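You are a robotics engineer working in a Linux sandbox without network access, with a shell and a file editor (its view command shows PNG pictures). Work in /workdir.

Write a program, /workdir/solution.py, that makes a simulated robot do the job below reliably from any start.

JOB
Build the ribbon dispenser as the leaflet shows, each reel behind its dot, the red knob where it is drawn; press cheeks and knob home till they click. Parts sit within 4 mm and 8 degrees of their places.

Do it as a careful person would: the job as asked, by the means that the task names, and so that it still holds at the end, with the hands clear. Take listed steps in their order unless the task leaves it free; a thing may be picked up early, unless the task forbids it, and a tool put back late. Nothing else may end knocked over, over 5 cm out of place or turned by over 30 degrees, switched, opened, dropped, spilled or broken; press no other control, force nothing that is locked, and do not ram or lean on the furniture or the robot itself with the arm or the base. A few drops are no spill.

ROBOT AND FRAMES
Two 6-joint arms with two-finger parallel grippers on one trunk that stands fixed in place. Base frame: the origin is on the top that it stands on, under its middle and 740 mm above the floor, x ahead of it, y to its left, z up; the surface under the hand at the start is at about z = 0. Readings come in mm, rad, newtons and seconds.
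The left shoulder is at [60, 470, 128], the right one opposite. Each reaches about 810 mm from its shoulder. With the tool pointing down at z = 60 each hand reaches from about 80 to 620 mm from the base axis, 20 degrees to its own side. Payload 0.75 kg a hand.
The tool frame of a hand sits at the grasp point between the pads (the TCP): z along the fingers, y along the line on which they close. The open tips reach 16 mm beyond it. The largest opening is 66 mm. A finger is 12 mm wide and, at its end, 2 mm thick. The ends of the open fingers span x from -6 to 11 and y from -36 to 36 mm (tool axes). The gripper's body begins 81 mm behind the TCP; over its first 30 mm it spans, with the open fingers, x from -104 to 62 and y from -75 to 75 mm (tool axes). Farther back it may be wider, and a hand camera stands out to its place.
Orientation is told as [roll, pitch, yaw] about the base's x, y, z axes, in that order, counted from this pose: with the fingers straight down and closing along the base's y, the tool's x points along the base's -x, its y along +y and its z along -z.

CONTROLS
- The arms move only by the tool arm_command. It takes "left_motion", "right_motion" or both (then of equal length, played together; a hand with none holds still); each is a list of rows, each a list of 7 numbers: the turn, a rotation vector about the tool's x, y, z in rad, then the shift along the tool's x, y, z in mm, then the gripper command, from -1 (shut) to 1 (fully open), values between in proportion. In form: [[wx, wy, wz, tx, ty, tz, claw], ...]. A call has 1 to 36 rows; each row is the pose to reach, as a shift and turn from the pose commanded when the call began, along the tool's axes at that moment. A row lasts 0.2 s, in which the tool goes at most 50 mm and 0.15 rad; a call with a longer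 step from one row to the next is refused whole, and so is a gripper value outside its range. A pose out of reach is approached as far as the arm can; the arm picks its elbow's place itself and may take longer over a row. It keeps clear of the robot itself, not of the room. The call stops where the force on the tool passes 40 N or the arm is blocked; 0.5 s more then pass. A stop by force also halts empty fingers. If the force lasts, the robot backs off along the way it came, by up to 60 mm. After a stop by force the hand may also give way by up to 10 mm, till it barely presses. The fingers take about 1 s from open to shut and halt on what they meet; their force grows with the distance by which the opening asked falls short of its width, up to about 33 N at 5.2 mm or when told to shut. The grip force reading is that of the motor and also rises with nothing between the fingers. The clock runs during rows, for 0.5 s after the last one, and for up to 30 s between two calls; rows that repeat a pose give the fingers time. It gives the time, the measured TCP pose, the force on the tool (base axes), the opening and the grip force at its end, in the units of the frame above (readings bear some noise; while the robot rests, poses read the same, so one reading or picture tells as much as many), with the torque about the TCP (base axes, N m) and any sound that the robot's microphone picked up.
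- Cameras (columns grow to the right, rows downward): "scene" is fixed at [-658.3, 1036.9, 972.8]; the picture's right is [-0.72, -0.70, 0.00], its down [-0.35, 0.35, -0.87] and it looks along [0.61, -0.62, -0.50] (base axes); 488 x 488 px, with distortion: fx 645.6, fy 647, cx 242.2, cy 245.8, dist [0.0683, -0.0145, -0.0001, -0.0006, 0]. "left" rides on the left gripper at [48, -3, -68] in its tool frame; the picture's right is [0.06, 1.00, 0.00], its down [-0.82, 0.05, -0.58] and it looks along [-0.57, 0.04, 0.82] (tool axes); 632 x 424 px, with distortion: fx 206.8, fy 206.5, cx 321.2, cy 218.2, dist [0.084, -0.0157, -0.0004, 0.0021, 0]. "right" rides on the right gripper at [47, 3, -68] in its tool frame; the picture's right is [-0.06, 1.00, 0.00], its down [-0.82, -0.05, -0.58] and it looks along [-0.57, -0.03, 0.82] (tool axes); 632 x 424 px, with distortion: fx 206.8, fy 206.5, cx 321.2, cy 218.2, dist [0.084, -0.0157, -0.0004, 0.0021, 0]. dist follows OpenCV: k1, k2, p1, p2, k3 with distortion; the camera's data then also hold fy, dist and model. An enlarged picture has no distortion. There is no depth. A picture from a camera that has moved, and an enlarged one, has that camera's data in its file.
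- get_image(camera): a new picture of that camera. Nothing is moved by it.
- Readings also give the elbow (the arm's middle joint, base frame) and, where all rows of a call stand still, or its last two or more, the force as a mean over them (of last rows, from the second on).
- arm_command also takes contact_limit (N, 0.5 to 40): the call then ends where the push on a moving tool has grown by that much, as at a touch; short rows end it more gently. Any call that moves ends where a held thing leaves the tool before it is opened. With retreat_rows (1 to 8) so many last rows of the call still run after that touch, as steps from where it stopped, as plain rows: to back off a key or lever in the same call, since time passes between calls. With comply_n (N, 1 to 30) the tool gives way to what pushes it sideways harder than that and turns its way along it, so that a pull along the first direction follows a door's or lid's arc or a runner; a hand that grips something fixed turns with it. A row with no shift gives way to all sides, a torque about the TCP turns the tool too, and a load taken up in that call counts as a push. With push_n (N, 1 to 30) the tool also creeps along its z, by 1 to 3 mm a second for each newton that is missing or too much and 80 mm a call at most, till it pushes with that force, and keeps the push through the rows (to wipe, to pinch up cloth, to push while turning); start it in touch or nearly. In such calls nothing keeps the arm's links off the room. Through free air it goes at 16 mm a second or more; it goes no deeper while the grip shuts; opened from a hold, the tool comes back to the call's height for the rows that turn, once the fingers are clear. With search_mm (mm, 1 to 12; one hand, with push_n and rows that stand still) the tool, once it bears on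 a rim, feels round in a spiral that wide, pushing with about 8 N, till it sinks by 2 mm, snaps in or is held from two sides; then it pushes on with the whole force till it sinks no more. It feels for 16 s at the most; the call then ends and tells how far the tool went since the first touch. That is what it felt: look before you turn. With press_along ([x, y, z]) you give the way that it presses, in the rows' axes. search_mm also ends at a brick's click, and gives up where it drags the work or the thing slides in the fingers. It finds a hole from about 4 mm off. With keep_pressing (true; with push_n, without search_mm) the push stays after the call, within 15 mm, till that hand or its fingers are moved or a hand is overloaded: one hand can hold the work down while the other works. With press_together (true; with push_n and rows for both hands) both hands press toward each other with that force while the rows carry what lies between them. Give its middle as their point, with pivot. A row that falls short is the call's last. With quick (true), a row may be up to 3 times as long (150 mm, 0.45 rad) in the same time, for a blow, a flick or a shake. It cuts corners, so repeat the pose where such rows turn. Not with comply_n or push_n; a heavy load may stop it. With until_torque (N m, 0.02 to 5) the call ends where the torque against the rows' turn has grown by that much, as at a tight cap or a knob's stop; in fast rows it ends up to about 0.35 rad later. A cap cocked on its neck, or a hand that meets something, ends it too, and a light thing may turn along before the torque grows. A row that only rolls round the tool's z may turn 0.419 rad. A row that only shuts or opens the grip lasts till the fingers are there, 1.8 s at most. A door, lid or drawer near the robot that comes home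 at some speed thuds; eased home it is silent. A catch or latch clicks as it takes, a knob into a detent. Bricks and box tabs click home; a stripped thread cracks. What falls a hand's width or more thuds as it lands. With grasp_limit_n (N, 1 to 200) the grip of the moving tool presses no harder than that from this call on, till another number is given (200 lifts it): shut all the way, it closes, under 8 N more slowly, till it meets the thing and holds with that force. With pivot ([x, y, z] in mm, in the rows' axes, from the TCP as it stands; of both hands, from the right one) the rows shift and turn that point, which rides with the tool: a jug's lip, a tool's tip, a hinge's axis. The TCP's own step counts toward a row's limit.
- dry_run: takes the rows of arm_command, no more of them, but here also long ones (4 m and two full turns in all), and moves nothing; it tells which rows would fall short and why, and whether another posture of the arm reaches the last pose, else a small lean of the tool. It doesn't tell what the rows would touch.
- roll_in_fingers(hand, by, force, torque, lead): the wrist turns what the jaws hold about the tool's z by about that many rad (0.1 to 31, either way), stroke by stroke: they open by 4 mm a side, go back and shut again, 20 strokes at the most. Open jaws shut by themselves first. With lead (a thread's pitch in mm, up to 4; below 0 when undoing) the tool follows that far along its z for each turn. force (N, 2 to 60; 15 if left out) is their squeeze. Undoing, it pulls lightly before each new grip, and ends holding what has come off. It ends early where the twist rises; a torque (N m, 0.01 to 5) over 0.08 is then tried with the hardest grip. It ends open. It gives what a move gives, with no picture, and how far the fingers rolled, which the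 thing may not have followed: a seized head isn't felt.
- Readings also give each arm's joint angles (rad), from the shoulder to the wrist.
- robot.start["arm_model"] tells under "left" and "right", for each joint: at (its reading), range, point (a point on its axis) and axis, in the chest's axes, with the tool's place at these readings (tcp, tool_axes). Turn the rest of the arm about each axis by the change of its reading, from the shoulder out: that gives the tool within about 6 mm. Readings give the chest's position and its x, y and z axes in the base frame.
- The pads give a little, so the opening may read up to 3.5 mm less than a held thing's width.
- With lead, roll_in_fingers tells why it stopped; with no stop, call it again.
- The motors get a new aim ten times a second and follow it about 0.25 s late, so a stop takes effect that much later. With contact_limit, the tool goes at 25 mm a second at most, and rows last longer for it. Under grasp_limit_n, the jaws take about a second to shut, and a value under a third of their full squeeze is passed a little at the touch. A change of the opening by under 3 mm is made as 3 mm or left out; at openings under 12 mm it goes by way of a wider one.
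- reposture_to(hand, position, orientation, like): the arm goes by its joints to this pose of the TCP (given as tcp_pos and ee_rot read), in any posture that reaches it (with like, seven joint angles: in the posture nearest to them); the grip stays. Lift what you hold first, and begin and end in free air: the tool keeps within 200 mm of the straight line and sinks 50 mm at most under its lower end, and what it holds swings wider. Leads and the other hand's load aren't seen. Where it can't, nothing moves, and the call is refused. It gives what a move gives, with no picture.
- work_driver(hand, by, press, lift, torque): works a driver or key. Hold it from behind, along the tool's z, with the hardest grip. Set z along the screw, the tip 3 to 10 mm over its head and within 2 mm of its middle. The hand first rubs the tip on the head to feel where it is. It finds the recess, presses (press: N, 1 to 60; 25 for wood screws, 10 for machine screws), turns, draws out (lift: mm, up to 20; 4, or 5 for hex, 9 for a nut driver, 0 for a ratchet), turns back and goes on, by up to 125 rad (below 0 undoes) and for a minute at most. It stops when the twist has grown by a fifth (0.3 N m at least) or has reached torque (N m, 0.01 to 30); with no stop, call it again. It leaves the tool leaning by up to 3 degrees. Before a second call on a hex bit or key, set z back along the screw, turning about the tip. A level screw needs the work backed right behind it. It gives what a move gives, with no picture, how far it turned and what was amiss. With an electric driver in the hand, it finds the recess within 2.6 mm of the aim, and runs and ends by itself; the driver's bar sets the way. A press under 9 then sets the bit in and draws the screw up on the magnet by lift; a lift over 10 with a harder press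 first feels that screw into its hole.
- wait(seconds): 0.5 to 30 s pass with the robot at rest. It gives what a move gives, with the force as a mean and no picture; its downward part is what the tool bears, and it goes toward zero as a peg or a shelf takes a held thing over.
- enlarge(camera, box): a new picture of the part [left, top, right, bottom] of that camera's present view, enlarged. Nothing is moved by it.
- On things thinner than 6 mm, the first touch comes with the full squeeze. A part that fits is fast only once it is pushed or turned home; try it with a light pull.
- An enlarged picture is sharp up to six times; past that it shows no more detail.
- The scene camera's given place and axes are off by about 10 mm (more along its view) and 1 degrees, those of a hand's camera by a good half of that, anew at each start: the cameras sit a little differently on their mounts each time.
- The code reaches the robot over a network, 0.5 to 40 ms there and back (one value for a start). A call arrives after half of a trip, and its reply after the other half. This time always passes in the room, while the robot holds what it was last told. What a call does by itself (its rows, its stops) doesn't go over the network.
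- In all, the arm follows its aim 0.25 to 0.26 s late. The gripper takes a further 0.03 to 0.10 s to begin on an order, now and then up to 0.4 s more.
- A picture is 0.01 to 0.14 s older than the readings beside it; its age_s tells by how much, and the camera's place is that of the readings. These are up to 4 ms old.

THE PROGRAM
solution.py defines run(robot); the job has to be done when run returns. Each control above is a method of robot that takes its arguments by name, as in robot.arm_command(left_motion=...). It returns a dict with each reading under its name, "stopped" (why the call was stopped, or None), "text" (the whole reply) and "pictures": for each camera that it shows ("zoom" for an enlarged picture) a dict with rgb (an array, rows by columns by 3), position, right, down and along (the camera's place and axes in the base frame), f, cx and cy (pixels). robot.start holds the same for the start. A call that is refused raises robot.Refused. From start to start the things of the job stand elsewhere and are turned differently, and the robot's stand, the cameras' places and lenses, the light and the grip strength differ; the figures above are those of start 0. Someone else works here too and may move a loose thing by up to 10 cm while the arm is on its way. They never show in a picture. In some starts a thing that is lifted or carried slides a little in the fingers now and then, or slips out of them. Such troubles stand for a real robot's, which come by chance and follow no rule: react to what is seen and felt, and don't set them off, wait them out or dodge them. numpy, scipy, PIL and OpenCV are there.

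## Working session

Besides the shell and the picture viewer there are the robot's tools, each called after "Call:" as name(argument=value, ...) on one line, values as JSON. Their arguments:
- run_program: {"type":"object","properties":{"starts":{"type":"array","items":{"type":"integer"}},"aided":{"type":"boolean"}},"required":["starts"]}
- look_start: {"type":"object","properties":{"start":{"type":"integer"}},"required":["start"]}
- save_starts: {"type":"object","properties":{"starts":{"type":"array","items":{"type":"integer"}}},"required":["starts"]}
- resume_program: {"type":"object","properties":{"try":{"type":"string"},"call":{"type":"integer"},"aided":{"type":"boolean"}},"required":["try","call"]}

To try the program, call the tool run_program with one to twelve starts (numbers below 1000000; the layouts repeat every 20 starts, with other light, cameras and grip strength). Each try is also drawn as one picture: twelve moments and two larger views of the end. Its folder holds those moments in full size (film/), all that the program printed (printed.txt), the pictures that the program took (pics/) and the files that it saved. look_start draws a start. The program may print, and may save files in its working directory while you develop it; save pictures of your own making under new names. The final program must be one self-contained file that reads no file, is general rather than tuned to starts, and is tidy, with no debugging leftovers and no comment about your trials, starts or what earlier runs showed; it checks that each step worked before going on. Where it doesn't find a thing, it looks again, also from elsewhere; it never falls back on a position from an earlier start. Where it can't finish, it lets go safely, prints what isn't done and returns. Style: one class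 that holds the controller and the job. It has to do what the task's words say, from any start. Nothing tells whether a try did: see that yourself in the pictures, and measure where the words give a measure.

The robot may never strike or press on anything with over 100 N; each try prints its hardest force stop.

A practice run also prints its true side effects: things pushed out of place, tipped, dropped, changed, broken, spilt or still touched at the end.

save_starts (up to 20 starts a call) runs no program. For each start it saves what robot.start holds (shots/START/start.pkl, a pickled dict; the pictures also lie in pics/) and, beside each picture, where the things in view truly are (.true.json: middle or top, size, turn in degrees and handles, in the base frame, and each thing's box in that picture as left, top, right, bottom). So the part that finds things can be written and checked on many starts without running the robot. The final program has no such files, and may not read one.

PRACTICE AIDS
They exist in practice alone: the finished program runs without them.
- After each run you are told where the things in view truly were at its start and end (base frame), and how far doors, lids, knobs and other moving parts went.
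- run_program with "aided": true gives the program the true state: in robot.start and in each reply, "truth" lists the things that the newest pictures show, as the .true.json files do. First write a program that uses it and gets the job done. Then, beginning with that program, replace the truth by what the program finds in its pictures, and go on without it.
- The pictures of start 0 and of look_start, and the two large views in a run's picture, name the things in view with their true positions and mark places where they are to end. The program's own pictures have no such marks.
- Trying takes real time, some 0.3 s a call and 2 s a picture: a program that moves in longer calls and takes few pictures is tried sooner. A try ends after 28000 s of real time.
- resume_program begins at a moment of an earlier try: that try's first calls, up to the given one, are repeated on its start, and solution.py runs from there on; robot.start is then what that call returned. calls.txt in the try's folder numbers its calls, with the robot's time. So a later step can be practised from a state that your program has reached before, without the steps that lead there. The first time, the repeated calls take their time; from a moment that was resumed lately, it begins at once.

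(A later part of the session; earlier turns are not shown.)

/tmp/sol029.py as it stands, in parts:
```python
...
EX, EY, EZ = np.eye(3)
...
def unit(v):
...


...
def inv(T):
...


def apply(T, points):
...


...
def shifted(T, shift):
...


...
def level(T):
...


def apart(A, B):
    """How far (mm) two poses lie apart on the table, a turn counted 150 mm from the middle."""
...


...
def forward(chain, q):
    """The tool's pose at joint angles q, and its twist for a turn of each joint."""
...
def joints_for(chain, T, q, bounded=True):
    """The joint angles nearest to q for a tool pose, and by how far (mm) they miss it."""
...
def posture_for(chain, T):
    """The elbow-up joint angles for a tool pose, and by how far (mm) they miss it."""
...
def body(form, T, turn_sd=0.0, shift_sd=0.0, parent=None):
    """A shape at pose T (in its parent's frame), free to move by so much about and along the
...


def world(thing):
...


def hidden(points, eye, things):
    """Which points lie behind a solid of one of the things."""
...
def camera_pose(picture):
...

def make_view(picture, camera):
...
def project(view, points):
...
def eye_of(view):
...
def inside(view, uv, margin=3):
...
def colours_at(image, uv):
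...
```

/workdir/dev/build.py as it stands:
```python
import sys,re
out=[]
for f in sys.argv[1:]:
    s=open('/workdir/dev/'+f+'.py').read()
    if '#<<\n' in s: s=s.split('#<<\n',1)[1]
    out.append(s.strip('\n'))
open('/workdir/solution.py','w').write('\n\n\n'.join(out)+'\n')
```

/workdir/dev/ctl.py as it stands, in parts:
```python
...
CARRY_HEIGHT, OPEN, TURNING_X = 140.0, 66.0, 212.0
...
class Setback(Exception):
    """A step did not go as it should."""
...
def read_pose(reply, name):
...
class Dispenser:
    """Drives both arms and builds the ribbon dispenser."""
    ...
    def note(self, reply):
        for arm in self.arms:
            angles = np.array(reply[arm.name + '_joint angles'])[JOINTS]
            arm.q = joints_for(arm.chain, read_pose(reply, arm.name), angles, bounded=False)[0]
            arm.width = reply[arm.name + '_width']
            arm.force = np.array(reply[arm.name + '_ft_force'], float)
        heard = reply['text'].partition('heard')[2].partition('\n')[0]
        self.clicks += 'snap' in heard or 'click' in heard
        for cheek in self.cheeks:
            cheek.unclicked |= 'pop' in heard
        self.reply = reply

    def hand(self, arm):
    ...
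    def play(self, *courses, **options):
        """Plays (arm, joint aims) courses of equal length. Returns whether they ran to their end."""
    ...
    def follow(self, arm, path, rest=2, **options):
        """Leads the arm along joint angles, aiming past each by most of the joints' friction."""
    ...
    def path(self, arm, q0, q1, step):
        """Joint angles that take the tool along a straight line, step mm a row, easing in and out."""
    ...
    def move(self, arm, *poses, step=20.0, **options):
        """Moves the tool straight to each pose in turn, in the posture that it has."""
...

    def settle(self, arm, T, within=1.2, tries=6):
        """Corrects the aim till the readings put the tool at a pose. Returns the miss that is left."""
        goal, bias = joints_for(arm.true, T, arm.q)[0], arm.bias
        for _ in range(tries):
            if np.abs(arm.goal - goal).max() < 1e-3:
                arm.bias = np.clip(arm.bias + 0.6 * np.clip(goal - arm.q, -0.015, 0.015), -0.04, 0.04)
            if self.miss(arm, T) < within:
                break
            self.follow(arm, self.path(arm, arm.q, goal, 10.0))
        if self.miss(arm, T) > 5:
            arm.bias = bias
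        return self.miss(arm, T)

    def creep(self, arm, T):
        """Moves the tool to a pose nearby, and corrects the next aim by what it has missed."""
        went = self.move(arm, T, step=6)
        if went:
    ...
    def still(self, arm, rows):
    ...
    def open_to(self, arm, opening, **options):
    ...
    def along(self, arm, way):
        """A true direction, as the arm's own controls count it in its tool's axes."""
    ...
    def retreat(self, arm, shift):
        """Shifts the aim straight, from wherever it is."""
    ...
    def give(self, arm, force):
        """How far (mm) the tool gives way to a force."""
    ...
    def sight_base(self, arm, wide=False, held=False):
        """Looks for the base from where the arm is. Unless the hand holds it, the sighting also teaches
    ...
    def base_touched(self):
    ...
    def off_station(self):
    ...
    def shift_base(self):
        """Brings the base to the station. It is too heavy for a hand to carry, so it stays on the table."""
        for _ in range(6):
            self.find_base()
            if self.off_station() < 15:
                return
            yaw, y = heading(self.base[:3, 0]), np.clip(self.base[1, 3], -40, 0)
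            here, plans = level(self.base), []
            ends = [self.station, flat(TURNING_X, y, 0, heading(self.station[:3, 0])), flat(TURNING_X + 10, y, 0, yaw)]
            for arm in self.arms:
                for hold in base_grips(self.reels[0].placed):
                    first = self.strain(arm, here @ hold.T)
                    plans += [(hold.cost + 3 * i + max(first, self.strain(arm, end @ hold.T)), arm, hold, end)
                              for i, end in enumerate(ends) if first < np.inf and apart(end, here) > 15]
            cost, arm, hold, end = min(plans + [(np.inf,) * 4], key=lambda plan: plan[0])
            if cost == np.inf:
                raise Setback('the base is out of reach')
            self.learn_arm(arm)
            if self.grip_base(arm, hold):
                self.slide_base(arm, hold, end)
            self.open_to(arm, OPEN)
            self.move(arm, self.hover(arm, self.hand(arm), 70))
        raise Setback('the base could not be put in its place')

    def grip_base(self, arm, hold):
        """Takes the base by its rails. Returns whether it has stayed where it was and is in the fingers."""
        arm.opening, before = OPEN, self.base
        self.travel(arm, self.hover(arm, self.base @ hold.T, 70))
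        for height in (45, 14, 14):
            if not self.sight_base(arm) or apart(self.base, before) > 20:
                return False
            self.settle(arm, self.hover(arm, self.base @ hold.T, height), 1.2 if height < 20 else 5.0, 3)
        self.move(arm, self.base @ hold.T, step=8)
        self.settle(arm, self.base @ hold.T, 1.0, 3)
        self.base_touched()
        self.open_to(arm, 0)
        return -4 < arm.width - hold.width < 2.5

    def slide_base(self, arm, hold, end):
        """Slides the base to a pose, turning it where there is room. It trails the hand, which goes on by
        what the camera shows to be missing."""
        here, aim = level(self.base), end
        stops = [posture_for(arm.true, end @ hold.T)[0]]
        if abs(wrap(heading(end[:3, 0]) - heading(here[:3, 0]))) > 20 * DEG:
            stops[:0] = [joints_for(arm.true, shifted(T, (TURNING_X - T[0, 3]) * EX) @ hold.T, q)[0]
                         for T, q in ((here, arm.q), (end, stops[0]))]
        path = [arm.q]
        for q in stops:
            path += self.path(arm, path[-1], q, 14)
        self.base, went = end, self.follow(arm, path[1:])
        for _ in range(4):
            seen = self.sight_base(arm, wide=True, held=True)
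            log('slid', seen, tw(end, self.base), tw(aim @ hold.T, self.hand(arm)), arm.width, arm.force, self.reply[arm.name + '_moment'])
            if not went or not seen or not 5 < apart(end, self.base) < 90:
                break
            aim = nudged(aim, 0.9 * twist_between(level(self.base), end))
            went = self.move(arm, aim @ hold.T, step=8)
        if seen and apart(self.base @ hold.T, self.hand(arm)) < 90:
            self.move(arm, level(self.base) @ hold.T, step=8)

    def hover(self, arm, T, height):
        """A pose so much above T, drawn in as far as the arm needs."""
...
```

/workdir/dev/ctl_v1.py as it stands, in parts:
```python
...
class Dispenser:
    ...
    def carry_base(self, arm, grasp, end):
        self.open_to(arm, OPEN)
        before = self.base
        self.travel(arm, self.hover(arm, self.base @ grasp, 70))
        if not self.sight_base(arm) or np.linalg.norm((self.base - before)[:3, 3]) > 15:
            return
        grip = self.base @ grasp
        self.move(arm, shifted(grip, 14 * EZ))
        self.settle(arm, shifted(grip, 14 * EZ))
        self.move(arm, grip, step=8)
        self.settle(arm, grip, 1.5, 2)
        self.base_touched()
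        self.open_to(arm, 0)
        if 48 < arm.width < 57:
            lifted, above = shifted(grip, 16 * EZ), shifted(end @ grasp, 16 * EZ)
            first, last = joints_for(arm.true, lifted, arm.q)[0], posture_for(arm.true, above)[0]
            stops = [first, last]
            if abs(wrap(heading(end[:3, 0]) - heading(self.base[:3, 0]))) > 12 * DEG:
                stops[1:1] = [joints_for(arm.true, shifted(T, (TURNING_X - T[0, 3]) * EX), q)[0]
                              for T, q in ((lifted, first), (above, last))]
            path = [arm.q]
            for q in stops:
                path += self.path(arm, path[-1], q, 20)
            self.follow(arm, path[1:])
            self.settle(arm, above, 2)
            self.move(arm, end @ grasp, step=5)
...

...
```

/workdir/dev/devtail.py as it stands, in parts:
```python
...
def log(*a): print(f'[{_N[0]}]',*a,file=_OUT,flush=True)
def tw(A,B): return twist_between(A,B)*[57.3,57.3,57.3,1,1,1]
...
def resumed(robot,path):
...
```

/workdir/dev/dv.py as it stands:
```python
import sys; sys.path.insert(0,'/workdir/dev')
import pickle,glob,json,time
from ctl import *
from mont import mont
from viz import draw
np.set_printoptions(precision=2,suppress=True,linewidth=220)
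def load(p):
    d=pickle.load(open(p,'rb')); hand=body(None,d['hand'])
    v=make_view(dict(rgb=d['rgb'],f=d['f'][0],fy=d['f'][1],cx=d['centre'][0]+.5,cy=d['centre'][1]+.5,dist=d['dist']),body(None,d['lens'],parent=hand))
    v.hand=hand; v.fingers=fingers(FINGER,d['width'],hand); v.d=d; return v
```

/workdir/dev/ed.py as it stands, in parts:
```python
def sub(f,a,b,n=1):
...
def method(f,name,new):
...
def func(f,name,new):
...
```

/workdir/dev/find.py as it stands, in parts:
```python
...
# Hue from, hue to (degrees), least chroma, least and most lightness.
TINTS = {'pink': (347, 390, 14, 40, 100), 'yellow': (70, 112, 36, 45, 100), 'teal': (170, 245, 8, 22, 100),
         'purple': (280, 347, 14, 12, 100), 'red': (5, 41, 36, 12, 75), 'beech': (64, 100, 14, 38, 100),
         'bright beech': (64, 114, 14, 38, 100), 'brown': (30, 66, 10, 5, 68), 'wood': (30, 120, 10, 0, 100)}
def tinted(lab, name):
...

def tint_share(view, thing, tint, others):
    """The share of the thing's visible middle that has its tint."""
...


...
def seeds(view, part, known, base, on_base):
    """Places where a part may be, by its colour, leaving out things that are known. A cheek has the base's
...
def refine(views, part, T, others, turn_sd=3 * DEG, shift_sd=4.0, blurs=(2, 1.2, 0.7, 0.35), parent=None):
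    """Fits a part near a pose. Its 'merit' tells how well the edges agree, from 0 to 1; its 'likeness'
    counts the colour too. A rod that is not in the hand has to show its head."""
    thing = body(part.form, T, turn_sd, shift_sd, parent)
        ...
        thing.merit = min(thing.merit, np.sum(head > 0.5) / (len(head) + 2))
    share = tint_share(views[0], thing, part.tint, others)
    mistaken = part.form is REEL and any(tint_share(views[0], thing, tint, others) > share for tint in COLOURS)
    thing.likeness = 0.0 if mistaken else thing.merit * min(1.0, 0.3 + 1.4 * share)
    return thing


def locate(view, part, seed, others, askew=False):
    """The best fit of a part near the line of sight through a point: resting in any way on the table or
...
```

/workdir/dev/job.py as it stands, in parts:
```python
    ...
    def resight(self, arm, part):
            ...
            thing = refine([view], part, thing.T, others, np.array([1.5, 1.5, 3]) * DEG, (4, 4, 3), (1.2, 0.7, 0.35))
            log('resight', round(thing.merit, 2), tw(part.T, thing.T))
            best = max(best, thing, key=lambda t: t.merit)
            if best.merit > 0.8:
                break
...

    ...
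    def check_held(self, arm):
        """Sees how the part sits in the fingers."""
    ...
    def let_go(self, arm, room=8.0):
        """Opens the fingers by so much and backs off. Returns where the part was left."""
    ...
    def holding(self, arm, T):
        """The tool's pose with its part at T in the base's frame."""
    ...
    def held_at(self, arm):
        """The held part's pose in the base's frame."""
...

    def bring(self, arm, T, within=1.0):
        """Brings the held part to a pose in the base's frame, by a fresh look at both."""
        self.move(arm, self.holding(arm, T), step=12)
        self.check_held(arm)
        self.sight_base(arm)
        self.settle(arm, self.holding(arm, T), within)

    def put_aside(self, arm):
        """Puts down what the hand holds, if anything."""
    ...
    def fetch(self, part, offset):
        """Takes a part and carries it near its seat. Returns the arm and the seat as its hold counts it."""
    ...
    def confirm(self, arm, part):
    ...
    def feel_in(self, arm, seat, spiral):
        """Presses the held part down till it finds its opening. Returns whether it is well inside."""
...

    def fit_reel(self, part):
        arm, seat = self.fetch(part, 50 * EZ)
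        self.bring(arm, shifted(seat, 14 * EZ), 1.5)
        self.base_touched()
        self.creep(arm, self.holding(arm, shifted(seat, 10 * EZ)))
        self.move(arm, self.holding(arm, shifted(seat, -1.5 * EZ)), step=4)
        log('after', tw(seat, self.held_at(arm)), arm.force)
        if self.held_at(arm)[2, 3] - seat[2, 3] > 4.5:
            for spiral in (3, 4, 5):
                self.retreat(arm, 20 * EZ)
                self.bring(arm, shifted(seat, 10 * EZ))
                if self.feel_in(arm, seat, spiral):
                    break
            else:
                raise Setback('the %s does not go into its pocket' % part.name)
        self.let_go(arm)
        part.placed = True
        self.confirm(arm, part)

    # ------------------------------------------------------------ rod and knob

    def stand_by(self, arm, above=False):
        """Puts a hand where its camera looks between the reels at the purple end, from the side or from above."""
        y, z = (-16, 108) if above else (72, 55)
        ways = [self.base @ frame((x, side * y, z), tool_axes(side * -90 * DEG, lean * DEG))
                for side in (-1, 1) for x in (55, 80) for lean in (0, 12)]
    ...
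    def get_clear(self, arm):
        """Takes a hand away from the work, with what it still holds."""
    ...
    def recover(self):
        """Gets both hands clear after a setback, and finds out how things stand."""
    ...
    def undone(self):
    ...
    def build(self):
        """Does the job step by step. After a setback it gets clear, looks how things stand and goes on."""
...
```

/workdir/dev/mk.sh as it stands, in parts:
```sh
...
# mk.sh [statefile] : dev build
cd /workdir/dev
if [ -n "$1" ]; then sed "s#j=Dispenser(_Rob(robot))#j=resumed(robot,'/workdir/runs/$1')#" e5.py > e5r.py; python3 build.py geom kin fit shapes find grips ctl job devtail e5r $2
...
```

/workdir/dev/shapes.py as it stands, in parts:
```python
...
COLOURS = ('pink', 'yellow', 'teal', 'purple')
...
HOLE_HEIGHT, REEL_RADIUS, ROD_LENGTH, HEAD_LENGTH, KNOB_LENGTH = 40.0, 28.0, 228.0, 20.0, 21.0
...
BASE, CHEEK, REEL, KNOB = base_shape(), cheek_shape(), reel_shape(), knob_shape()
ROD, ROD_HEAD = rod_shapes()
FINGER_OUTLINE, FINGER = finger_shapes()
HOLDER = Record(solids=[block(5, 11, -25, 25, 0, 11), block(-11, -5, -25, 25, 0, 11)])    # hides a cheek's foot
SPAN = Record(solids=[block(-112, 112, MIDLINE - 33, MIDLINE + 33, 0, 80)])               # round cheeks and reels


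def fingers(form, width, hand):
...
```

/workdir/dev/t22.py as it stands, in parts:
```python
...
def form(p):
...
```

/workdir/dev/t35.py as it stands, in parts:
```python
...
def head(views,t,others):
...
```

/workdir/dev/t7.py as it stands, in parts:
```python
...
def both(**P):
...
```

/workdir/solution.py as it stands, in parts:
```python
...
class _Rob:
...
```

View /workdir/pics/m.png

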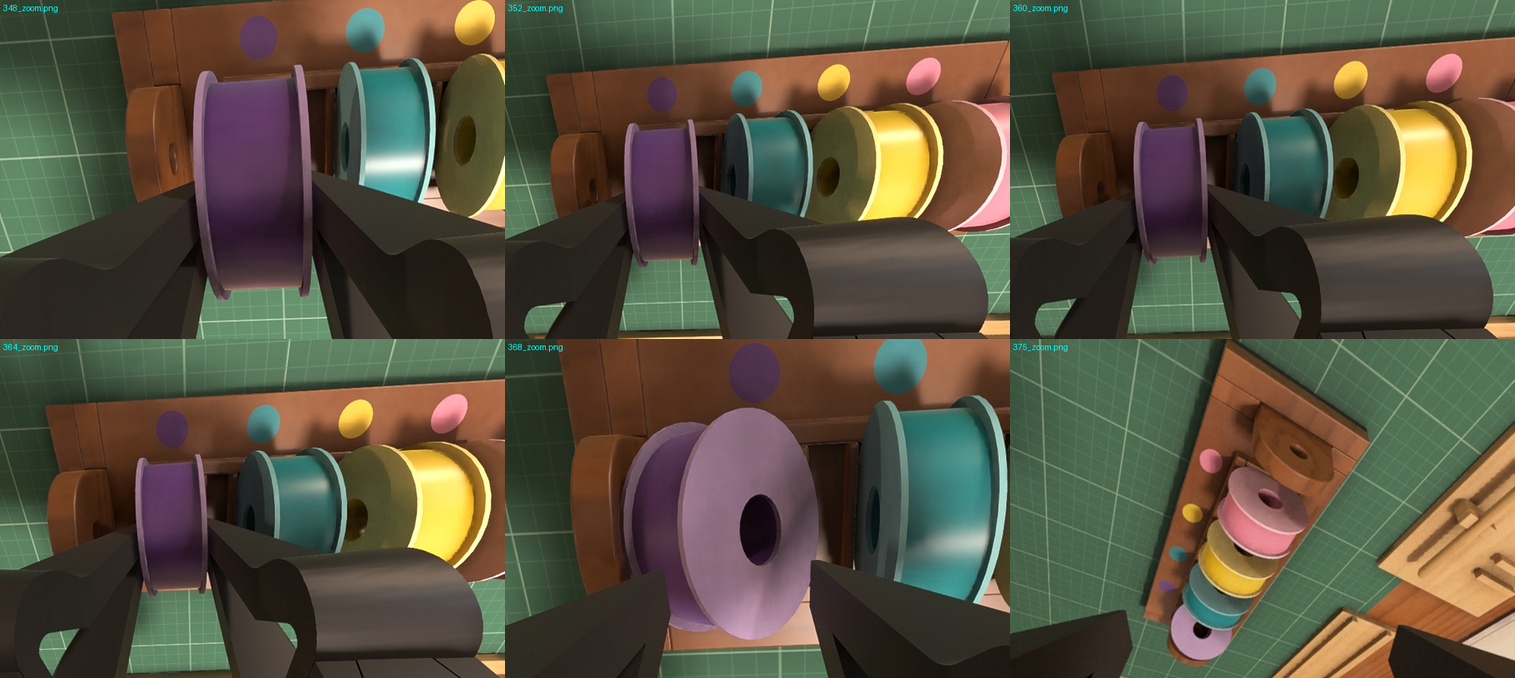

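```bash
cd /workdir/dev; cat ed.py; cat > /tmp/p.py <<'E'
import sys; sys.path.insert(0,'/workdir/dev')
from ed import *
sub('find.py',"TINTS = {'pink': (347, 390, 14, 40, 100),","TINTS = {'pink': (351, 394, 14, 35, 100),")
sub('find.py',"'purple': (280, 347, 14, 12, 100)","'purple': (280, 351, 14, 12, 100)")
func('find.py','tint_share','''def shown_colours(view, thing, points, others):
    """The colours at those of some points of a thing that are in sight."""
    points = apply(world(thing), points)
    uv = project(view, points)
    return colours_at(view.lab, uv[inside(view, uv) & ~hidden(points, eye_of(view), others)])


def core_points(form):
    """Points a little inside a shape's edges."""
    core = form.middle + (form.edges[:, :3] - form.middle) * (0.8 if form is not ROD else [0.5, 0.5, 0.95])
    return np.vstack([core, np.linspace(0, ROD_LENGTH - 5, 60)[:, None] * EZ]) if form is ROD else core


def tint_share(colours, tint):
    return float(tinted(colours, tint).mean()) if len(colours) > 8 else 0.0
''')
sub('find.py','''    counts the colour too. A rod that is not in the hand has to show its head."""''','''    counts the colour too. A rod that is not in the hand has to show its head. A reel is told from the others
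    by its ribbon, or by its pale faces if no ribbon shows."""''')
sub('find.py','''    share = tint_share(views[0], thing, part.tint, others)
    mistaken = part.form is REEL and any(tint_share(views[0], thing, tint, others) > share for tint in COLOURS)
    thing.likeness = 0.0 if mistaken else thing.merit * min(1.0, 0.3 + 1.4 * share)
''','''    colours, thing.other_ribbon = shown_colours(views[0], thing, core_points(part.form), others), False
    share = tint_share(colours, part.tint)
    if part.form is REEL:
        ribbon = shown_colours(views[0], thing, RIBBON, others + [thing])
        shares = {tint: tint_share(ribbon if len(ribbon) > 15 else colours, tint) for tint in COLOURS}
        thing.other_ribbon = len(ribbon) > 15 and max(shares.values()) > shares[part.tint] + 0.5
        share = max(share, shares[part.tint]) * (shares[part.tint] == max(shares.values()))
    thing.likeness = thing.merit * min(1.0, 0.3 + 1.4 * share)
''')
sub('shapes.py','''# round cheeks and reels
''','''# round cheeks and reels
RIBBON = np.array([(26 * np.cos(a), 26 * np.sin(a), z) for a in np.arange(48) * np.pi / 24 for z in range(-6, 7, 3)])
''')
sub('job.py','''            log('resight', round(thing.merit, 2), tw(part.T, thing.T))
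            best = max(best, thing, key=lambda t: t.merit)
''','''            log('resight', round(thing.merit, 2), tw(part.T, thing.T), thing.other_ribbon)
            if not thing.other_ribbon:
                best = max(best, thing, key=lambda t: t.merit)
''')
method('ctl.py','settle','''    def settle(self, arm, T, within=1.2, tries=6):
        """Corrects the aim till the readings put the tool at a pose, or something holds it back. Returns the
        miss that is left."""
        goal = joints_for(arm.true, T, arm.q)[0]
        for _ in range(tries):
            miss, bias, again = self.miss(arm, T), arm.bias, np.abs(arm.goal - goal).max() < 1e-3
            if again:
                arm.bias = np.clip(bias + 0.6 * np.clip(goal - arm.q, -0.015, 0.015), -0.04, 0.04)
            if miss < within:
                break
            went = self.follow(arm, self.path(arm, arm.q, goal, 10.0))
            if not went or again and self.miss(arm, T) > max(5.0, miss - 1.2):
                arm.bias = bias
                break
        return self.miss(arm, T)
''')
method('job.py','bring','''    def bring(self, arm, T, within=1.0):
        """Brings the held part to a pose in the base's frame, by a fresh look at both."""
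        self.move(arm, self.holding(arm, T), step=12)
        self.check_held(arm)
        self.sight_base(arm)
        if self.settle(arm, self.holding(arm, T), within) > 8:
            raise Setback('something is in the way of the %s' % arm.held.part.name)
''')
method('job.py','fit_reel','''    def fit_reel(self, part):
        arm, seat = self.fetch(part, 50 * EZ)
        aim = shifted(seat, -0.8 * arm.side * EX)         # a sinking hand drifts away from its shoulder
        self.bring(arm, shifted(aim, 14 * EZ), 1.5)
        self.base_touched()
        self.creep(arm, self.holding(arm, shifted(aim, 10 * EZ)))
        self.move(arm, self.holding(arm, shifted(aim, -1.5 * EZ)), step=4)
        log('after', tw(seat, self.held_at(arm)), arm.force)
        height = self.held_at(arm)[2, 3] - seat[2, 3]
        if height > 12:
            raise Setback('something is in the way of the %s' % part.name)
        if height > 4.5:
            for spiral in (3, 4, 5):
                self.retreat(arm, 20 * EZ)
                self.bring(arm, shifted(seat, 10 * EZ))
                if self.feel_in(arm, seat, spiral):
                    break
            else:
                raise Setback('the %s does not go into its pocket' % part.name)
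            self.move(arm, self.holding(arm, seat), step=4)   # a hand that still leaned aside would tip the reel
            log('eased', tw(seat, self.held_at(arm)), arm.force)
        self.let_go(arm)
        part.placed = True
        self.confirm(arm, part)
''')
sub('job.py','''        self.base_touched()
        self.play(self.still(arm, 3), push_n=8, press_along=self.along(arm, -unit(self.give(arm, EZ))), search_mm=spiral)
        self.check_held(arm)
        self.sight_base(arm)
''','''        before = self.base
        self.base_touched()
        self.play(self.still(arm, 3), push_n=8, press_along=self.along(arm, -unit(self.give(arm, EZ))), search_mm=spiral)
        self.check_held(arm)
        self.sight_base(arm)
        if apart(before, self.base) > 20:
            raise Setback('the base has been moved')
''')
sub('job.py','''        for arm in self.arms:
            self.get_clear(arm)
        for part in self.parts:''','''        for arm in self.arms:
            self.get_clear(arm)
            arm.bias = np.clip(arm.bias, -0.01, 0.01)     # more may have been learnt against an obstacle
        for part in self.parts:''')
sub('ctl.py','''            if self.off_station() < 15:
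                return
''','''            if self.off_station() < (30 if self.cheeks[0].placed else 15):
                return
''')
sub('ctl.py','''            if self.grip_base(arm, hold):
                self.slide_base(arm, hold, end)
            self.open_to(arm, OPEN)
            self.move(arm, self.hover(arm, self.hand(arm), 70))
''','''            stuck = self.grip_base(arm, hold) and not self.slide_base(arm, hold, end)
            self.open_to(arm, OPEN)
            self.move(arm, self.hover(arm, self.hand(arm), 70))
            if stuck:
                break
''')
sub('ctl.py','''        self.move(arm, self.base @ hold.T, step=8)
        self.settle(arm, self.base @ hold.T, 1.0, 3)
        self.base_touched()
''','''        self.base_touched()
        if not self.move(arm, self.base @ hold.T, step=8) or self.settle(arm, self.base @ hold.T, 1.0, 3) > 6:
            raise Setback('the fingers do not get round the rails of the base')
''')
sub('ctl.py','''        what the camera shows to be missing."""''','''        what the camera shows to be missing. Returns whether nothing has stopped it."""''')
sub('ctl.py','''            self.move(arm, level(self.base) @ hold.T, step=8)
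''','''            self.move(arm, level(self.base) @ hold.T, step=8)
        return went
''')
E
python3 /tmp/p.py; grep -n "tint_share" *.py | grep -v "^t[0-9]"; cd ../runs; grep -h 'out of reach\|Refused' 03[89]_*/out.txt 04[026]_*/out.txt | cut -c1-200 | head; grep -h -B1 'open_to .*(0,) -> 5[34]' 03[89]_*/out.txt 04[026]_*/out.txt | grep settle | awk '{print $5}' | sort -n | tail -5
```

```text
def sub(f,a,b,n=1):
    s=open(f).read(); assert s.count(a)>=1,(f,a); open(f,'w').write(s.replace(a,b) if n==0 else s.replace(a,b,n))
def method(f,name,new):
    import re
    s=open(f).read()
    m=re.search(r'^    def %s\(.*?(?=^    def |^    # ----|\Z)'%name,s,re.S|re.M); assert m,name
    open(f,'w').write(s[:m.start()]+(new.strip('\n')+'\n\n' if new.strip() else '')+s[m.end():])
def func(f,name,new):
    import re
    s=open(f).read()
    m=re.search(r'^def %s\(.*?(?=^\S|\Z)'%name,s,re.S|re.M); assert m,name
    open(f,'w').write(s[:m.start()]+(new.strip('\n')+'\n\n\n' if new.strip() else '')+s[m.end():])
find.py:95:def tint_share(colours, tint):
find.py:182:    share = tint_share(colours, part.tint)
find.py:185:        shares = {tint: tint_share(ribbon if len(ribbon) > 15 else colours, tint) for tint in COLOURS}
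[211]    >> arm_command {'push_n': 8, 'press_along': [0.25739702900118694, -0.27923060263424376, 0.9250821801407046], 'search_mm': 3} stopped in row 3 (right hand): the arm was blocked (arm near the r
1.34
1.39
1.97
1.98
3.11
```

```bash
cd /workdir/dev; python3 - <<'E'
from ed import *
sub('find.py',"(351, 394, 14, 35, 100)","(351, 390, 14, 40, 100)")
E
cat > t64.py <<'E'
from dv import *
from PIL import Image
R=pickle.load(open('/tmp/cols.pkl','rb'))
for n in COLOURS:
    tot=wrong=other=low=0
    for r in R:
        if not r[1].startswith(n): continue
        rib,core=r[4:6]
        sh={t:tint_share(rib if len(rib)>15 else core,t) for t in COLOURS}
        tot+=1; w=sh[n]<max(sh.values()); o=len(rib)>15 and max(sh.values())>sh[n]+.5
        wrong+=w; other+=o; low+=max(sh[n],tint_share(core,n))<.3
        if w: print('  ',r[:4],len(rib),sh)
    print(n,tot,wrong,other,low)
class U(pickle.Unpickler):
    def persistent_load(s,n): return globals()[n]
import builtins,sys,types
m=types.ModuleType('solution'); m.Record=Record; sys.modules['solution']=m
import __main__
st=U(open('/workdir/runs/046_start121/state0186.pk','rb')).load()
def view_of(name,arm):
    p=json.load(open(f'/workdir/runs/045_start121/pics/{name}.json')); p['rgb']=np.array(Image.open(f'/workdir/runs/045_start121/pics/{name}.png').convert('RGB'))
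    T=camera_pose(p)@inv(arm.mount); q=posture_for(arm.chain,T)[0]
    hand=body(None,forward(arm.true,q)[0]); v=make_view(p,body(None,arm.lens,parent=hand)); v.hand=hand; v.fingers=fingers(FINGER,66,hand); return v
left=st['arms'][0]; pink=st['reels'][0]; base=st['base']
known=[body(BASE,base)]+[body(CHEEK,base@c.seat) for c in st['cheeks']]
wide=view_of('285_left',left)
print(seeds(wide,pink,known[1:],base,True))
for nm,seed in(('286_zoom',apply(base,(-55,3.5,45))),('287_zoom',np.array([421,-162,36.]))):
    v=view_of(nm,left)
    for part in (pink,st['reels'][3]):
      for askew in(False,True):
        t=locate(v,part,seed,v.fingers+known,askew); print(nm,part.name,askew,round(t.merit,2),round(t.likeness,2),t.other_ribbon,t.T[:3,3],t.T[:3,2])
E
python3 t64.py
```

```text
   ('/workdir/runs/039_start80/v0272.pkl', 'pink reel', 'right', 'confirm') 0 {'pink': 0.0, 'yellow': 0.4444444444444444, 'teal': 0.0, 'purple': 0.0}
   ('/workdir/runs/039_start85/v0277.pkl', 'pink reel', 'right', 'confirm') 0 {'pink': 0.0, 'yellow': 0.7, 'teal': 0.0, 'purple': 0.0}
pink 429 2 0 101
   ('/workdir/runs/038_start78/v0292.pkl', 'yellow reel', 'right', 'confirm') 0 {'pink': 0.0, 'yellow': 0.0, 'teal': 0.09090909090909091, 'purple': 0.0}
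   ('/workdir/runs/039_start80/v0310.pkl', 'yellow reel', 'right', 'confirm') 0 {'pink': 0.0, 'yellow': 0.0, 'teal': 0.5714285714285714, 'purple': 0.0}
   ('/workdir/runs/039_start87/v0285.pkl', 'yellow reel', 'right', 'confirm') 0 {'pink': 0.0, 'yellow': 0.0, 'teal': 0.16666666666666666, 'purple': 0.0}
   ('/workdir/runs/040_start50/v0252.pkl', 'yellow reel', 'right', 'confirm') 0 {'pink': 0.0, 'yellow': 0.0, 'teal': 0.05555555555555555, 'purple': 0.0}
   ('/workdir/runs/040_start65/v0289.pkl', 'yellow reel', 'right', 'confirm') 0 {'pink': 0.0, 'yellow': 0.0, 'teal': 0.3333333333333333, 'purple': 0.0}
   ('/workdir/runs/040_start93/v0290.pkl', 'yellow reel', 'right', 'confirm') 0 {'pink': 0.0, 'yellow': 0.0, 'teal': 0.3076923076923077, 'purple': 0.0}
   ('/workdir/runs/040_start94/v0233.pkl', 'yellow reel', 'right', 'confirm') 0 {'pink': 0.0, 'yellow': 0.0, 'teal': 0.18181818181818182, 'purple': 0.0}
yellow 387 7 0 66
teal 363 0 0 35
purple 323 0 0 34
[array([238.68,  -0.19,  36.  ]), array([ 419.62, -157.03,   36.  ])]
286_zoom pink reel False 0.41 0.41 False [254.8   12.13  35.05] [-0.21  0.98  0.06]Traceback (most recent call last):
  File "/workdir/dev/t64.py", line 32, in <module>
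    t=locate(v,part,seed,v.fingers+known,askew); print(nm,part.name,askew,round(t.merit,2),round(t.likeness,2),t.other_ribbon,t.T[:3,3],t.T[:3,2])
  File "/workdir/dev/find.py", line 211, in locate
    return max([refine([view], part, T, others, *spread) for _, T in tries[:12 if askew else 6]],
                ~~~~~~^^^^^^^^^^^^^^^^^^^^^^^^^^^^^^^^^^
  File "/workdir/dev/find.py", line 184, in refine
    ribbon = shown_colours(views[0], thing, RIBBON, others + [thing])
  File "/workdir/dev/find.py", line 86, in shown_colours
    return colours_at(view.lab, uv[inside(view, uv) & ~hidden(points, eye_of(view), others)])
  File "/workdir/dev/fit.py", line 160, in colours_at
    grid = uv.reshape(len(uv), -1, 2)
ValueError: cannot reshape array of size 0 into shape (0,newaxis,2)
```

```bash
cd /workdir/dev; sed -n 155,166p fit.py; grep -n "def project" -A14 fit.py; python3 - <<'E'
from ed import *
sub('find.py',"    return colours_at(view.lab, uv[inside(view, uv) & ~hidden(points, eye_of(view), others)])","    return colours_at(view.lab, uv)[inside(view, uv) & ~hidden(points, eye_of(view), others)]")
E
python3 t64.py | tail -9
```

```text
    return np.all((uv >= margin) & (uv <= view.size - 1 - margin), axis=-1)


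def colours_at(image, uv):
    uv = np.asarray(uv, np.float32)
    grid = uv.reshape(len(uv), -1, 2)
    out = cv2.remap(image, grid[..., 0], grid[..., 1], cv2.INTER_LINEAR, borderMode=cv2.BORDER_REPLICATE)
    return out.reshape(*uv.shape[:-1], -1)


# ---------------------------------------------------------------- fitting shapes to pictures

131:def project(view, points):
132-    p = apply(inv(world(view.camera)), points)
133-    uv = distort(p[..., :2] / np.maximum(p[..., 2:], 1e-3), view.dist) * view.f + view.centre
134-    return np.where(p[..., 2:] > 5, uv, -1e4)
135-
136-
137-def rays(view, pixels):
138-    seen = (np.asarray(pixels, float) - view.centre) / view.f
139-    xy = seen.copy()
140-    for _ in range(12):
141-        xy += 0.8 * (seen - distort(xy, view.dist))
142-    return unit(np.concatenate([xy, np.ones_like(xy[..., :1])], -1)) @ world(view.camera)[:3, :3].T
143-
144-
145-def eye_of(view):
[array([238.68,  -0.19,  36.  ]), array([ 419.62, -157.03,   36.  ])]
286_zoom pink reel False 0.41 0.41 False [254.8   12.13  35.05] [-0.21  0.98  0.06]
286_zoom pink reel True 0.94 0.94 False [242.34  27.26  51.58] [0.03 0.9  0.43]
286_zoom purple reel False 0.41 0.12 True [254.8   12.13  35.05] [-0.21  0.98  0.06]
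286_zoom purple reel True 0.94 0.28 True [242.34  27.26  51.58] [0.03 0.9  0.43]
287_zoom pink reel False 0.91 0.27 True [ 428.38 -162.09   33.36] [-0.  1.  0.]
287_zoom pink reel True 0.9 0.27 True [ 423.38 -155.65   38.5 ] [-0.01  1.   -0.01]
287_zoom purple reel False 0.91 0.91 False [ 428.38 -162.09   33.36] [-0.  1.  0.]
287_zoom purple reel True 0.9 0.9 False [ 423.38 -155.65   38.5 ] [-0.01  1.   -0.01]
```

```bash
cd /workdir/dev; cat > e17.py <<'E'
#<<
def run(robot):
    j=resumed(robot,'/workdir/runs/046_start121/state0186.pk'); j.note(robot.start)
    for a in j.arms: a.adrift=True; a.aim=read_pose(robot.start,a.name); a.opening=OPEN
    p=j.reels[0]; p.taken=p.placed=True; p.T=None
    late=robot.start['time_s']>600
    if late:
        j.base=shifted(j.base,(0,-85,0)); j.right.bias=np.array([.04,.04,-.04,.02,.02,0]); j.reels[3].T=None
    ns=Dispenser.next_step
    def nx(self):
        if self.undone()[0] is self.rod: raise RuntimeError('enough')
        return ns(self)
    Dispenser.next_step=nx
    try: j.recover(); j.build()
    except Exception: log(_tb.format_exc()); print('FAILED')
E
python3 build.py geom kin fit shapes find grips ctl job devtail e5 e17
```

```text
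(no output)
```

Call:
resume_program(try="045_start121", call=339)

```text
start 121: the program ran to its end; ended at 978 s after 177 calls; force stops 0; side effects: none; picture: runs/048_start121/film.png
truly, at the start (base frame, mm): dispenser base middle [228.0, -83.0, 14.0], turned 68.0 degrees; satin reel middle [421.0, -218.0, 36.0], turned -180.0 degrees; satin reel middle [421.0, -106.0, 36.0], turned -180.0 degrees; satin reel middle [421.0, -274.0, 36.0], turned -180.0 degrees; satin reel middle [421.0, -162.0, 36.0], turned -180.0 degrees; dispenser rod middle [379.0, 138.0, 27.0], turned -2.0 degrees; end cheek middle [457.0, 114.0, 39.0], turned -92.0 degrees; end cheek middle [454.0, 39.0, 39.0], turned -92.0 degrees; rod knob middle [466.0, 157.0, 19.0], turned 0.0 degrees; reel rack middle [420.0, -190.0, 8.0], turned -90.0 degrees; parts board middle [425.0, 135.0, 14.0], turned -92.0 degrees; dispenser leaflet middle [626.0, -26.0, 133.0], turned -92.0 degrees; teal t-shirt middle [330.0, 523.0, 36.0], its own corners (two of the hem, then the upper outer ends) [[335.0, 444.0, 5.0], [327.0, 516.0, 5.0], [429.0, 572.0, 5.0], [254.0, 468.0, 5.0]], the middle of its top edge [353.0, 607.0, 9.0], 20% lying open; washing tub middle [340.0, 520.0, 35.0], turned 0.0 degrees
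truly, at the end (base frame, mm): dispenser base middle [246.0, -46.0, 14.0], turned -92.0 degrees; satin reel middle [251.0, 18.0, 48.0], turned -1.0 degrees; satin reel middle [250.0, -26.0, 48.0], turned 178.0 degrees; satin reel middle [248.0, -68.0, 48.0], turned 178.0 degrees; satin reel middle [249.0, -109.0, 48.0], turned -2.0 degrees; dispenser rod middle [379.0, 140.0, 27.0], turned -2.0 degrees; end cheek middle [252.0, 56.0, 39.0], turned 88.0 degrees; end cheek middle [246.0, -148.0, 39.0], turned -92.0 degrees; rod knob middle [465.0, 159.0, 19.0], turned 0.0 degrees; reel rack middle [420.0, -190.0, 8.0], turned -90.0 degrees; teal t-shirt middle [330.0, 523.0, 36.0], its own corners (two of the hem, then the upper outer ends) [[335.0, 444.0, 5.0], [327.0, 516.0, 5.0], [429.0, 572.0, 5.0], [254.0, 468.0, 5.0]], the middle of its top edge [353.0, 607.0, 9.0], 20% lying open; washing tub middle [340.0, 520.0, 35.0], turned 0.0 degrees; parts board middle [424.0, 137.0, 14.0], turned -92.0 degrees; dispenser leaflet middle [626.0, -26.0, 133.0], turned -92.0 degrees
FAILED
```

Call:
resume_program(try="045_start121", call=219)

```text
start 121: the program ran to its end; ended at 656 s after 141 calls; force stops 0; side effects: none; picture: runs/049_start121/film.png
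truly, at the start (base frame, mm): dispenser base middle [228.0, -83.0, 14.0], turned 68.0 degrees; satin reel middle [421.0, -218.0, 36.0], turned -180.0 degrees; satin reel middle [421.0, -106.0, 36.0], turned -180.0 degrees; satin reel middle [421.0, -274.0, 36.0], turned -180.0 degrees; satin reel middle [421.0, -162.0, 36.0], turned -180.0 degrees; dispenser rod middle [379.0, 138.0, 27.0], turned -2.0 degrees; end cheek middle [457.0, 114.0, 39.0], turned -92.0 degrees; end cheek middle [454.0, 39.0, 39.0], turned -92.0 degrees; rod knob middle [466.0, 157.0, 19.0], turned 0.0 degrees; reel rack middle [420.0, -190.0, 8.0], turned -90.0 degrees; parts board middle [425.0, 135.0, 14.0], turned -92.0 degrees; dispenser leaflet middle [626.0, -26.0, 133.0], turned -92.0 degrees; teal t-shirt middle [330.0, 523.0, 36.0], its own corners (two of the hem, then the upper outer ends) [[335.0, 444.0, 5.0], [327.0, 516.0, 5.0], [429.0, 572.0, 5.0], [254.0, 468.0, 5.0]], the middle of its top edge [353.0, 607.0, 9.0], 20% lying open; washing tub middle [340.0, 520.0, 35.0], turned 0.0 degrees
truly, at the end (base frame, mm): dispenser base middle [235.0, -28.0, 14.0], turned -94.0 degrees; satin reel middle [243.0, 35.0, 48.0], turned 176.0 degrees; satin reel middle [239.0, -8.0, 48.0], turned 176.0 degrees; satin reel middle [236.0, -50.0, 48.0], turned 176.0 degrees; satin reel middle [234.0, -92.0, 48.0], turned 176.0 degrees; dispenser rod middle [379.0, 140.0, 27.0], turned -2.0 degrees; end cheek middle [245.0, 73.0, 39.0], turned 86.0 degrees; end cheek middle [232.0, -130.0, 39.0], turned -94.0 degrees; rod knob middle [465.0, 159.0, 19.0], turned 0.0 degrees; reel rack middle [420.0, -190.0, 8.0], turned -90.0 degrees; teal t-shirt middle [330.0, 523.0, 36.0],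 its own corners (two of the hem, then the upper outer ends) [[335.0, 444.0, 5.0], [327.0, 516.0, 5.0], [429.0, 572.0, 5.0], [254.0, 468.0, 5.0]], the middle of its top edge [353.0, 607.0, 9.0], 20% lying open; washing tub middle [340.0, 520.0, 35.0], turned 0.0 degrees; parts board middle [424.0, 137.0, 14.0], turned -92.0 degrees; dispenser leaflet middle [626.0, -26.0, 133.0], turned -92.0 degrees
FAILED
```

```bash
cd /workdir/runs; for r in 048 049; do echo == $r; grep -h 'SETBACK\|after\|felt\|eased\|plan\|heard\|seat \|slid\|Error' ${r}_start121/out.txt | cut -c1-190; done; grep settle 048_start121/out.txt | head -8
```

```text
== 048
[196] seat pink cheek 0.86 0.86 [-0.29 -0.71 -0.13  1.97  0.53 -1.43]
[196] seat purple cheek 0.9 0.9 [ 0.92 -1.39  0.51  2.19  0.75 -0.12]
[196] seat pink reel 0.09 0.3 [-0.04  1.93  0.49 -0.62  1.28  3.99]
[200] seat pink reel 0.1 0.32 [-0.   -2.89  1.88 -1.99  4.23  0.63]
[204] seat pink reel 0.07 0.23 [ 0.09 -2.07  4.2   1.55  5.07 -0.47]
[208] seat pink reel 0.05 0.16 [ 0.01 -0.24 -2.87 -1.11 -0.48 -5.1 ]
[212] seat pink reel 0.08 0.26 [ 0.01  1.67 -2.44  0.55 -0.72 -7.01]
[216] seat pink reel 0.1 0.31 [-0.04 -1.84  0.08  0.86  3.81  0.22]
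[233] > slide_base right 
[235] slid False [0. 0. 0. 0. 0. 0.] [ -1.79   0.18  -1.23   6.34 -13.1   -0.59] 53.9 [ -2.8 -11.9   5.9] [-0.29, -0.18, -0.1]
[241] plan pink reel True 3.57 right 56 (234.7,22.4,51.3) z[-0.14  0.8  -0.58] yaw -80.1 (250.8,8.6,49.6) z[ 0.01  0.57 -0.82] yaw 88.8
[266] after [ 0.14  0.3   0.05 -1.46  0.63  0.57] [0.6 0.3 0.6]
[270] seat pink reel 0.96 0.96 [-0.   -0.13  0.31 -0.66  0.13  0.39]
[273] plan yellow reel True 0.1 right 22 (426.9,-101.3,55.0) z[ 0.  0. -1.] yaw -179.2 (257.3,-22.6,66.0) z[-0.18  0.   -0.98] yaw 179.0
[296] after [ 0.03  0.01  0.04  0.99 -1.04  1.03] [-1.  -1.7  0.3]
[300] seat yellow reel 0.97 0.97 [-0.01 -0.02  0.08  0.91 -0.16  1.03]
[303] plan teal reel True 0.1 right 22 (428.3,-269.2,55.6) z[ 0.  0. -1.] yaw -179.3 (256.3,-65.0,66.0) z[-0.18  0.01 -0.98] yaw 179.0
[326] after [-0.03  0.3  -0.04  0.1   0.12  0.73] [ 0.5 -0.2 -0.2]
[330] seat teal reel 0.96 0.96 [-0.    0.   -0.05  1.09 -1.01  0.84]
[335] plan purple reel True 0.1 right 22 (318.0,-82.4,48.7) z[ 0.01 -0.   -1.  ] yaw -91.9 (255.4,-106.7,66.0) z[-0.18  0.   -0.98] yaw 179.0
[359] after [-0.1  -0.07  0.15  0.44  0.37  0.63] [ 0.6 -0.1  1.7]
[363] seat purple reel 0.97 0.97 [-0.   -0.03  0.07  0.33  1.28  0.58]
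    if self.undone()[0] is self.rod: raise RuntimeError('enough')
RuntimeError: enough
== 049
[193] seat pink cheek 0.87 0.87 [-0.24 -0.7  -0.13  1.66  0.93 -1.88]
[193] seat purple cheek 0.85 0.85 [ 0.16 -2.03 -0.28  3.02  0.47 -0.35]
[193] seat pink reel 0.11 0.34 [0.16 2.31 2.25 0.51 0.95 2.54]
[197] seat pink reel 0.49 0.49 [-0.01 -1.31 -1.36 -0.44 -0.79 -0.45]
[201] seat pink reel 0.11 0.3 [ 0.    6.19 -0.01 -1.67  1.92  2.05]
[205] seat pink reel 0.32 0.32 [-0.   -0.86  1.2   0.41 -1.7  -1.93]
[209] seat pink reel 0.1 0.29 [0.03 5.59 0.42 0.96 0.31 0.15]
[213] seat pink reel 0.4 0.4 [-0.06 -2.41  1.06  0.99 -1.76 -0.51]
[217] plan pink reel True 0.2 right 22 (244.7,19.2,68.4) z[ 0.    0.43 -0.9 ] yaw 178.6 (245.2,36.5,66.8) z[-0.  0. -1.] yaw 177.1
[241] after [ 0.13  0.07 -0.03 -0.71  0.45  0.31] [-0.2  0.5  4.8]
[245] seat pink reel 0.96 0.96 [ 0.    0.28  0.1  -1.49  0.59  0.79]
[248] plan yellow reel True 0.1 right 22 (425.9,-101.0,55.8) z[ 0. -0. -1.] yaw -179.3 (246.2,-5.7,66.0) z[-0.18  0.01 -0.98] yaw 177.1
[273] after [-0.03  0.11 -0.03 -0.06  1.01  0.75] [-0.1 -1.   0.7]
[277] seat yellow reel 0.95 0.95 [-0.    0.23 -0.04 -0.72 -0.8   0.38]
[280] plan teal reel True 0.1 right 22 (428.1,-269.1,55.9) z[-0. -0. -1.] yaw -179.3 (244.0,-48.0,66.3) z[-0.18  0.01 -0.98] yaw 177.0
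[298] after [ 0.11  0.06 -0.06 -0.07  0.9   0.52] [0.2 0.  5.2]
[302] seat teal reel 0.96 0.96 [-0.   -0.05 -0.07  0.21 -0.8   0.84]
[305] plan purple reel True 0.1 right 22 (427.1,-157.1,55.2) z[-0. -0. -1.] yaw -179.3 (241.6,-89.6,66.0) z[-0.17  0.01 -0.98] yaw 177.0
[323] after [ 0.1   0.04 -0.28  0.66  0.68  0.29] [ 0.3 -0.2  2.5]
[327] seat purple reel 0.96 0.96 [-0.    0.14 -0.19  0.53 -0.84  0.6 ]
    if self.undone()[0] is self.rod: raise RuntimeError('enough')
RuntimeError: enough
[222] < settle right 5.79 [-0.58  0.42  0.1  -1.66  0.19 -5.49]
[226] < settle right 2.32 [-0.17  0.14 -0.08 -0.37 -0.09 -2.27]
[229] < settle right 1.10 [-0.1   0.02 -0.07 -0.2  -0.1  -1.07]
[232] < settle right 0.61 [ 0.06  0.14  0.05 -0.44  0.37 -0.06]
[246] < settle right 1.10 [-0.   -0.19 -0.19  1.06 -0.02  0.01]
[250] < settle right 0.89 [ 0.04 -0.29  0.04  0.7   0.39  0.23]
[264] < settle right 1.06 [ 0.19 -0.01 -0.16  0.79  0.65  0.12]
[278] < settle right 1.36 [ 0.27 -0.06  0.21  0.33  1.23 -0.31]
```

```bash
cd /workdir/dev; cat > e18.py <<'E'
#<<
def run(robot):
    j=Dispenser(_Rob(robot))
    ns=Dispenser.next_step
    def nx(self):
        if self.station is not None and self.undone()[0] is self.rod: raise RuntimeError('enough')
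        return ns(self)
    Dispenser.next_step=nx
    try: j.build()
    except Exception: log(_tb.format_exc()); print('stopped before the rod')
E
python3 build.py geom kin fit shapes find grips ctl job devtail e5 e18; sed -i 's/shifted(seat, -0.8 \* arm.side \* EX)/shifted(seat, 2.2 * arm.side * EX)/' ../solution.py; grep -n "2.2 \* arm.side" ../solution.py
```

```text
1829:        aim = shifted(seat, 2.2 * arm.side * EX)         # a sinking hand drifts away from its shoulder
```

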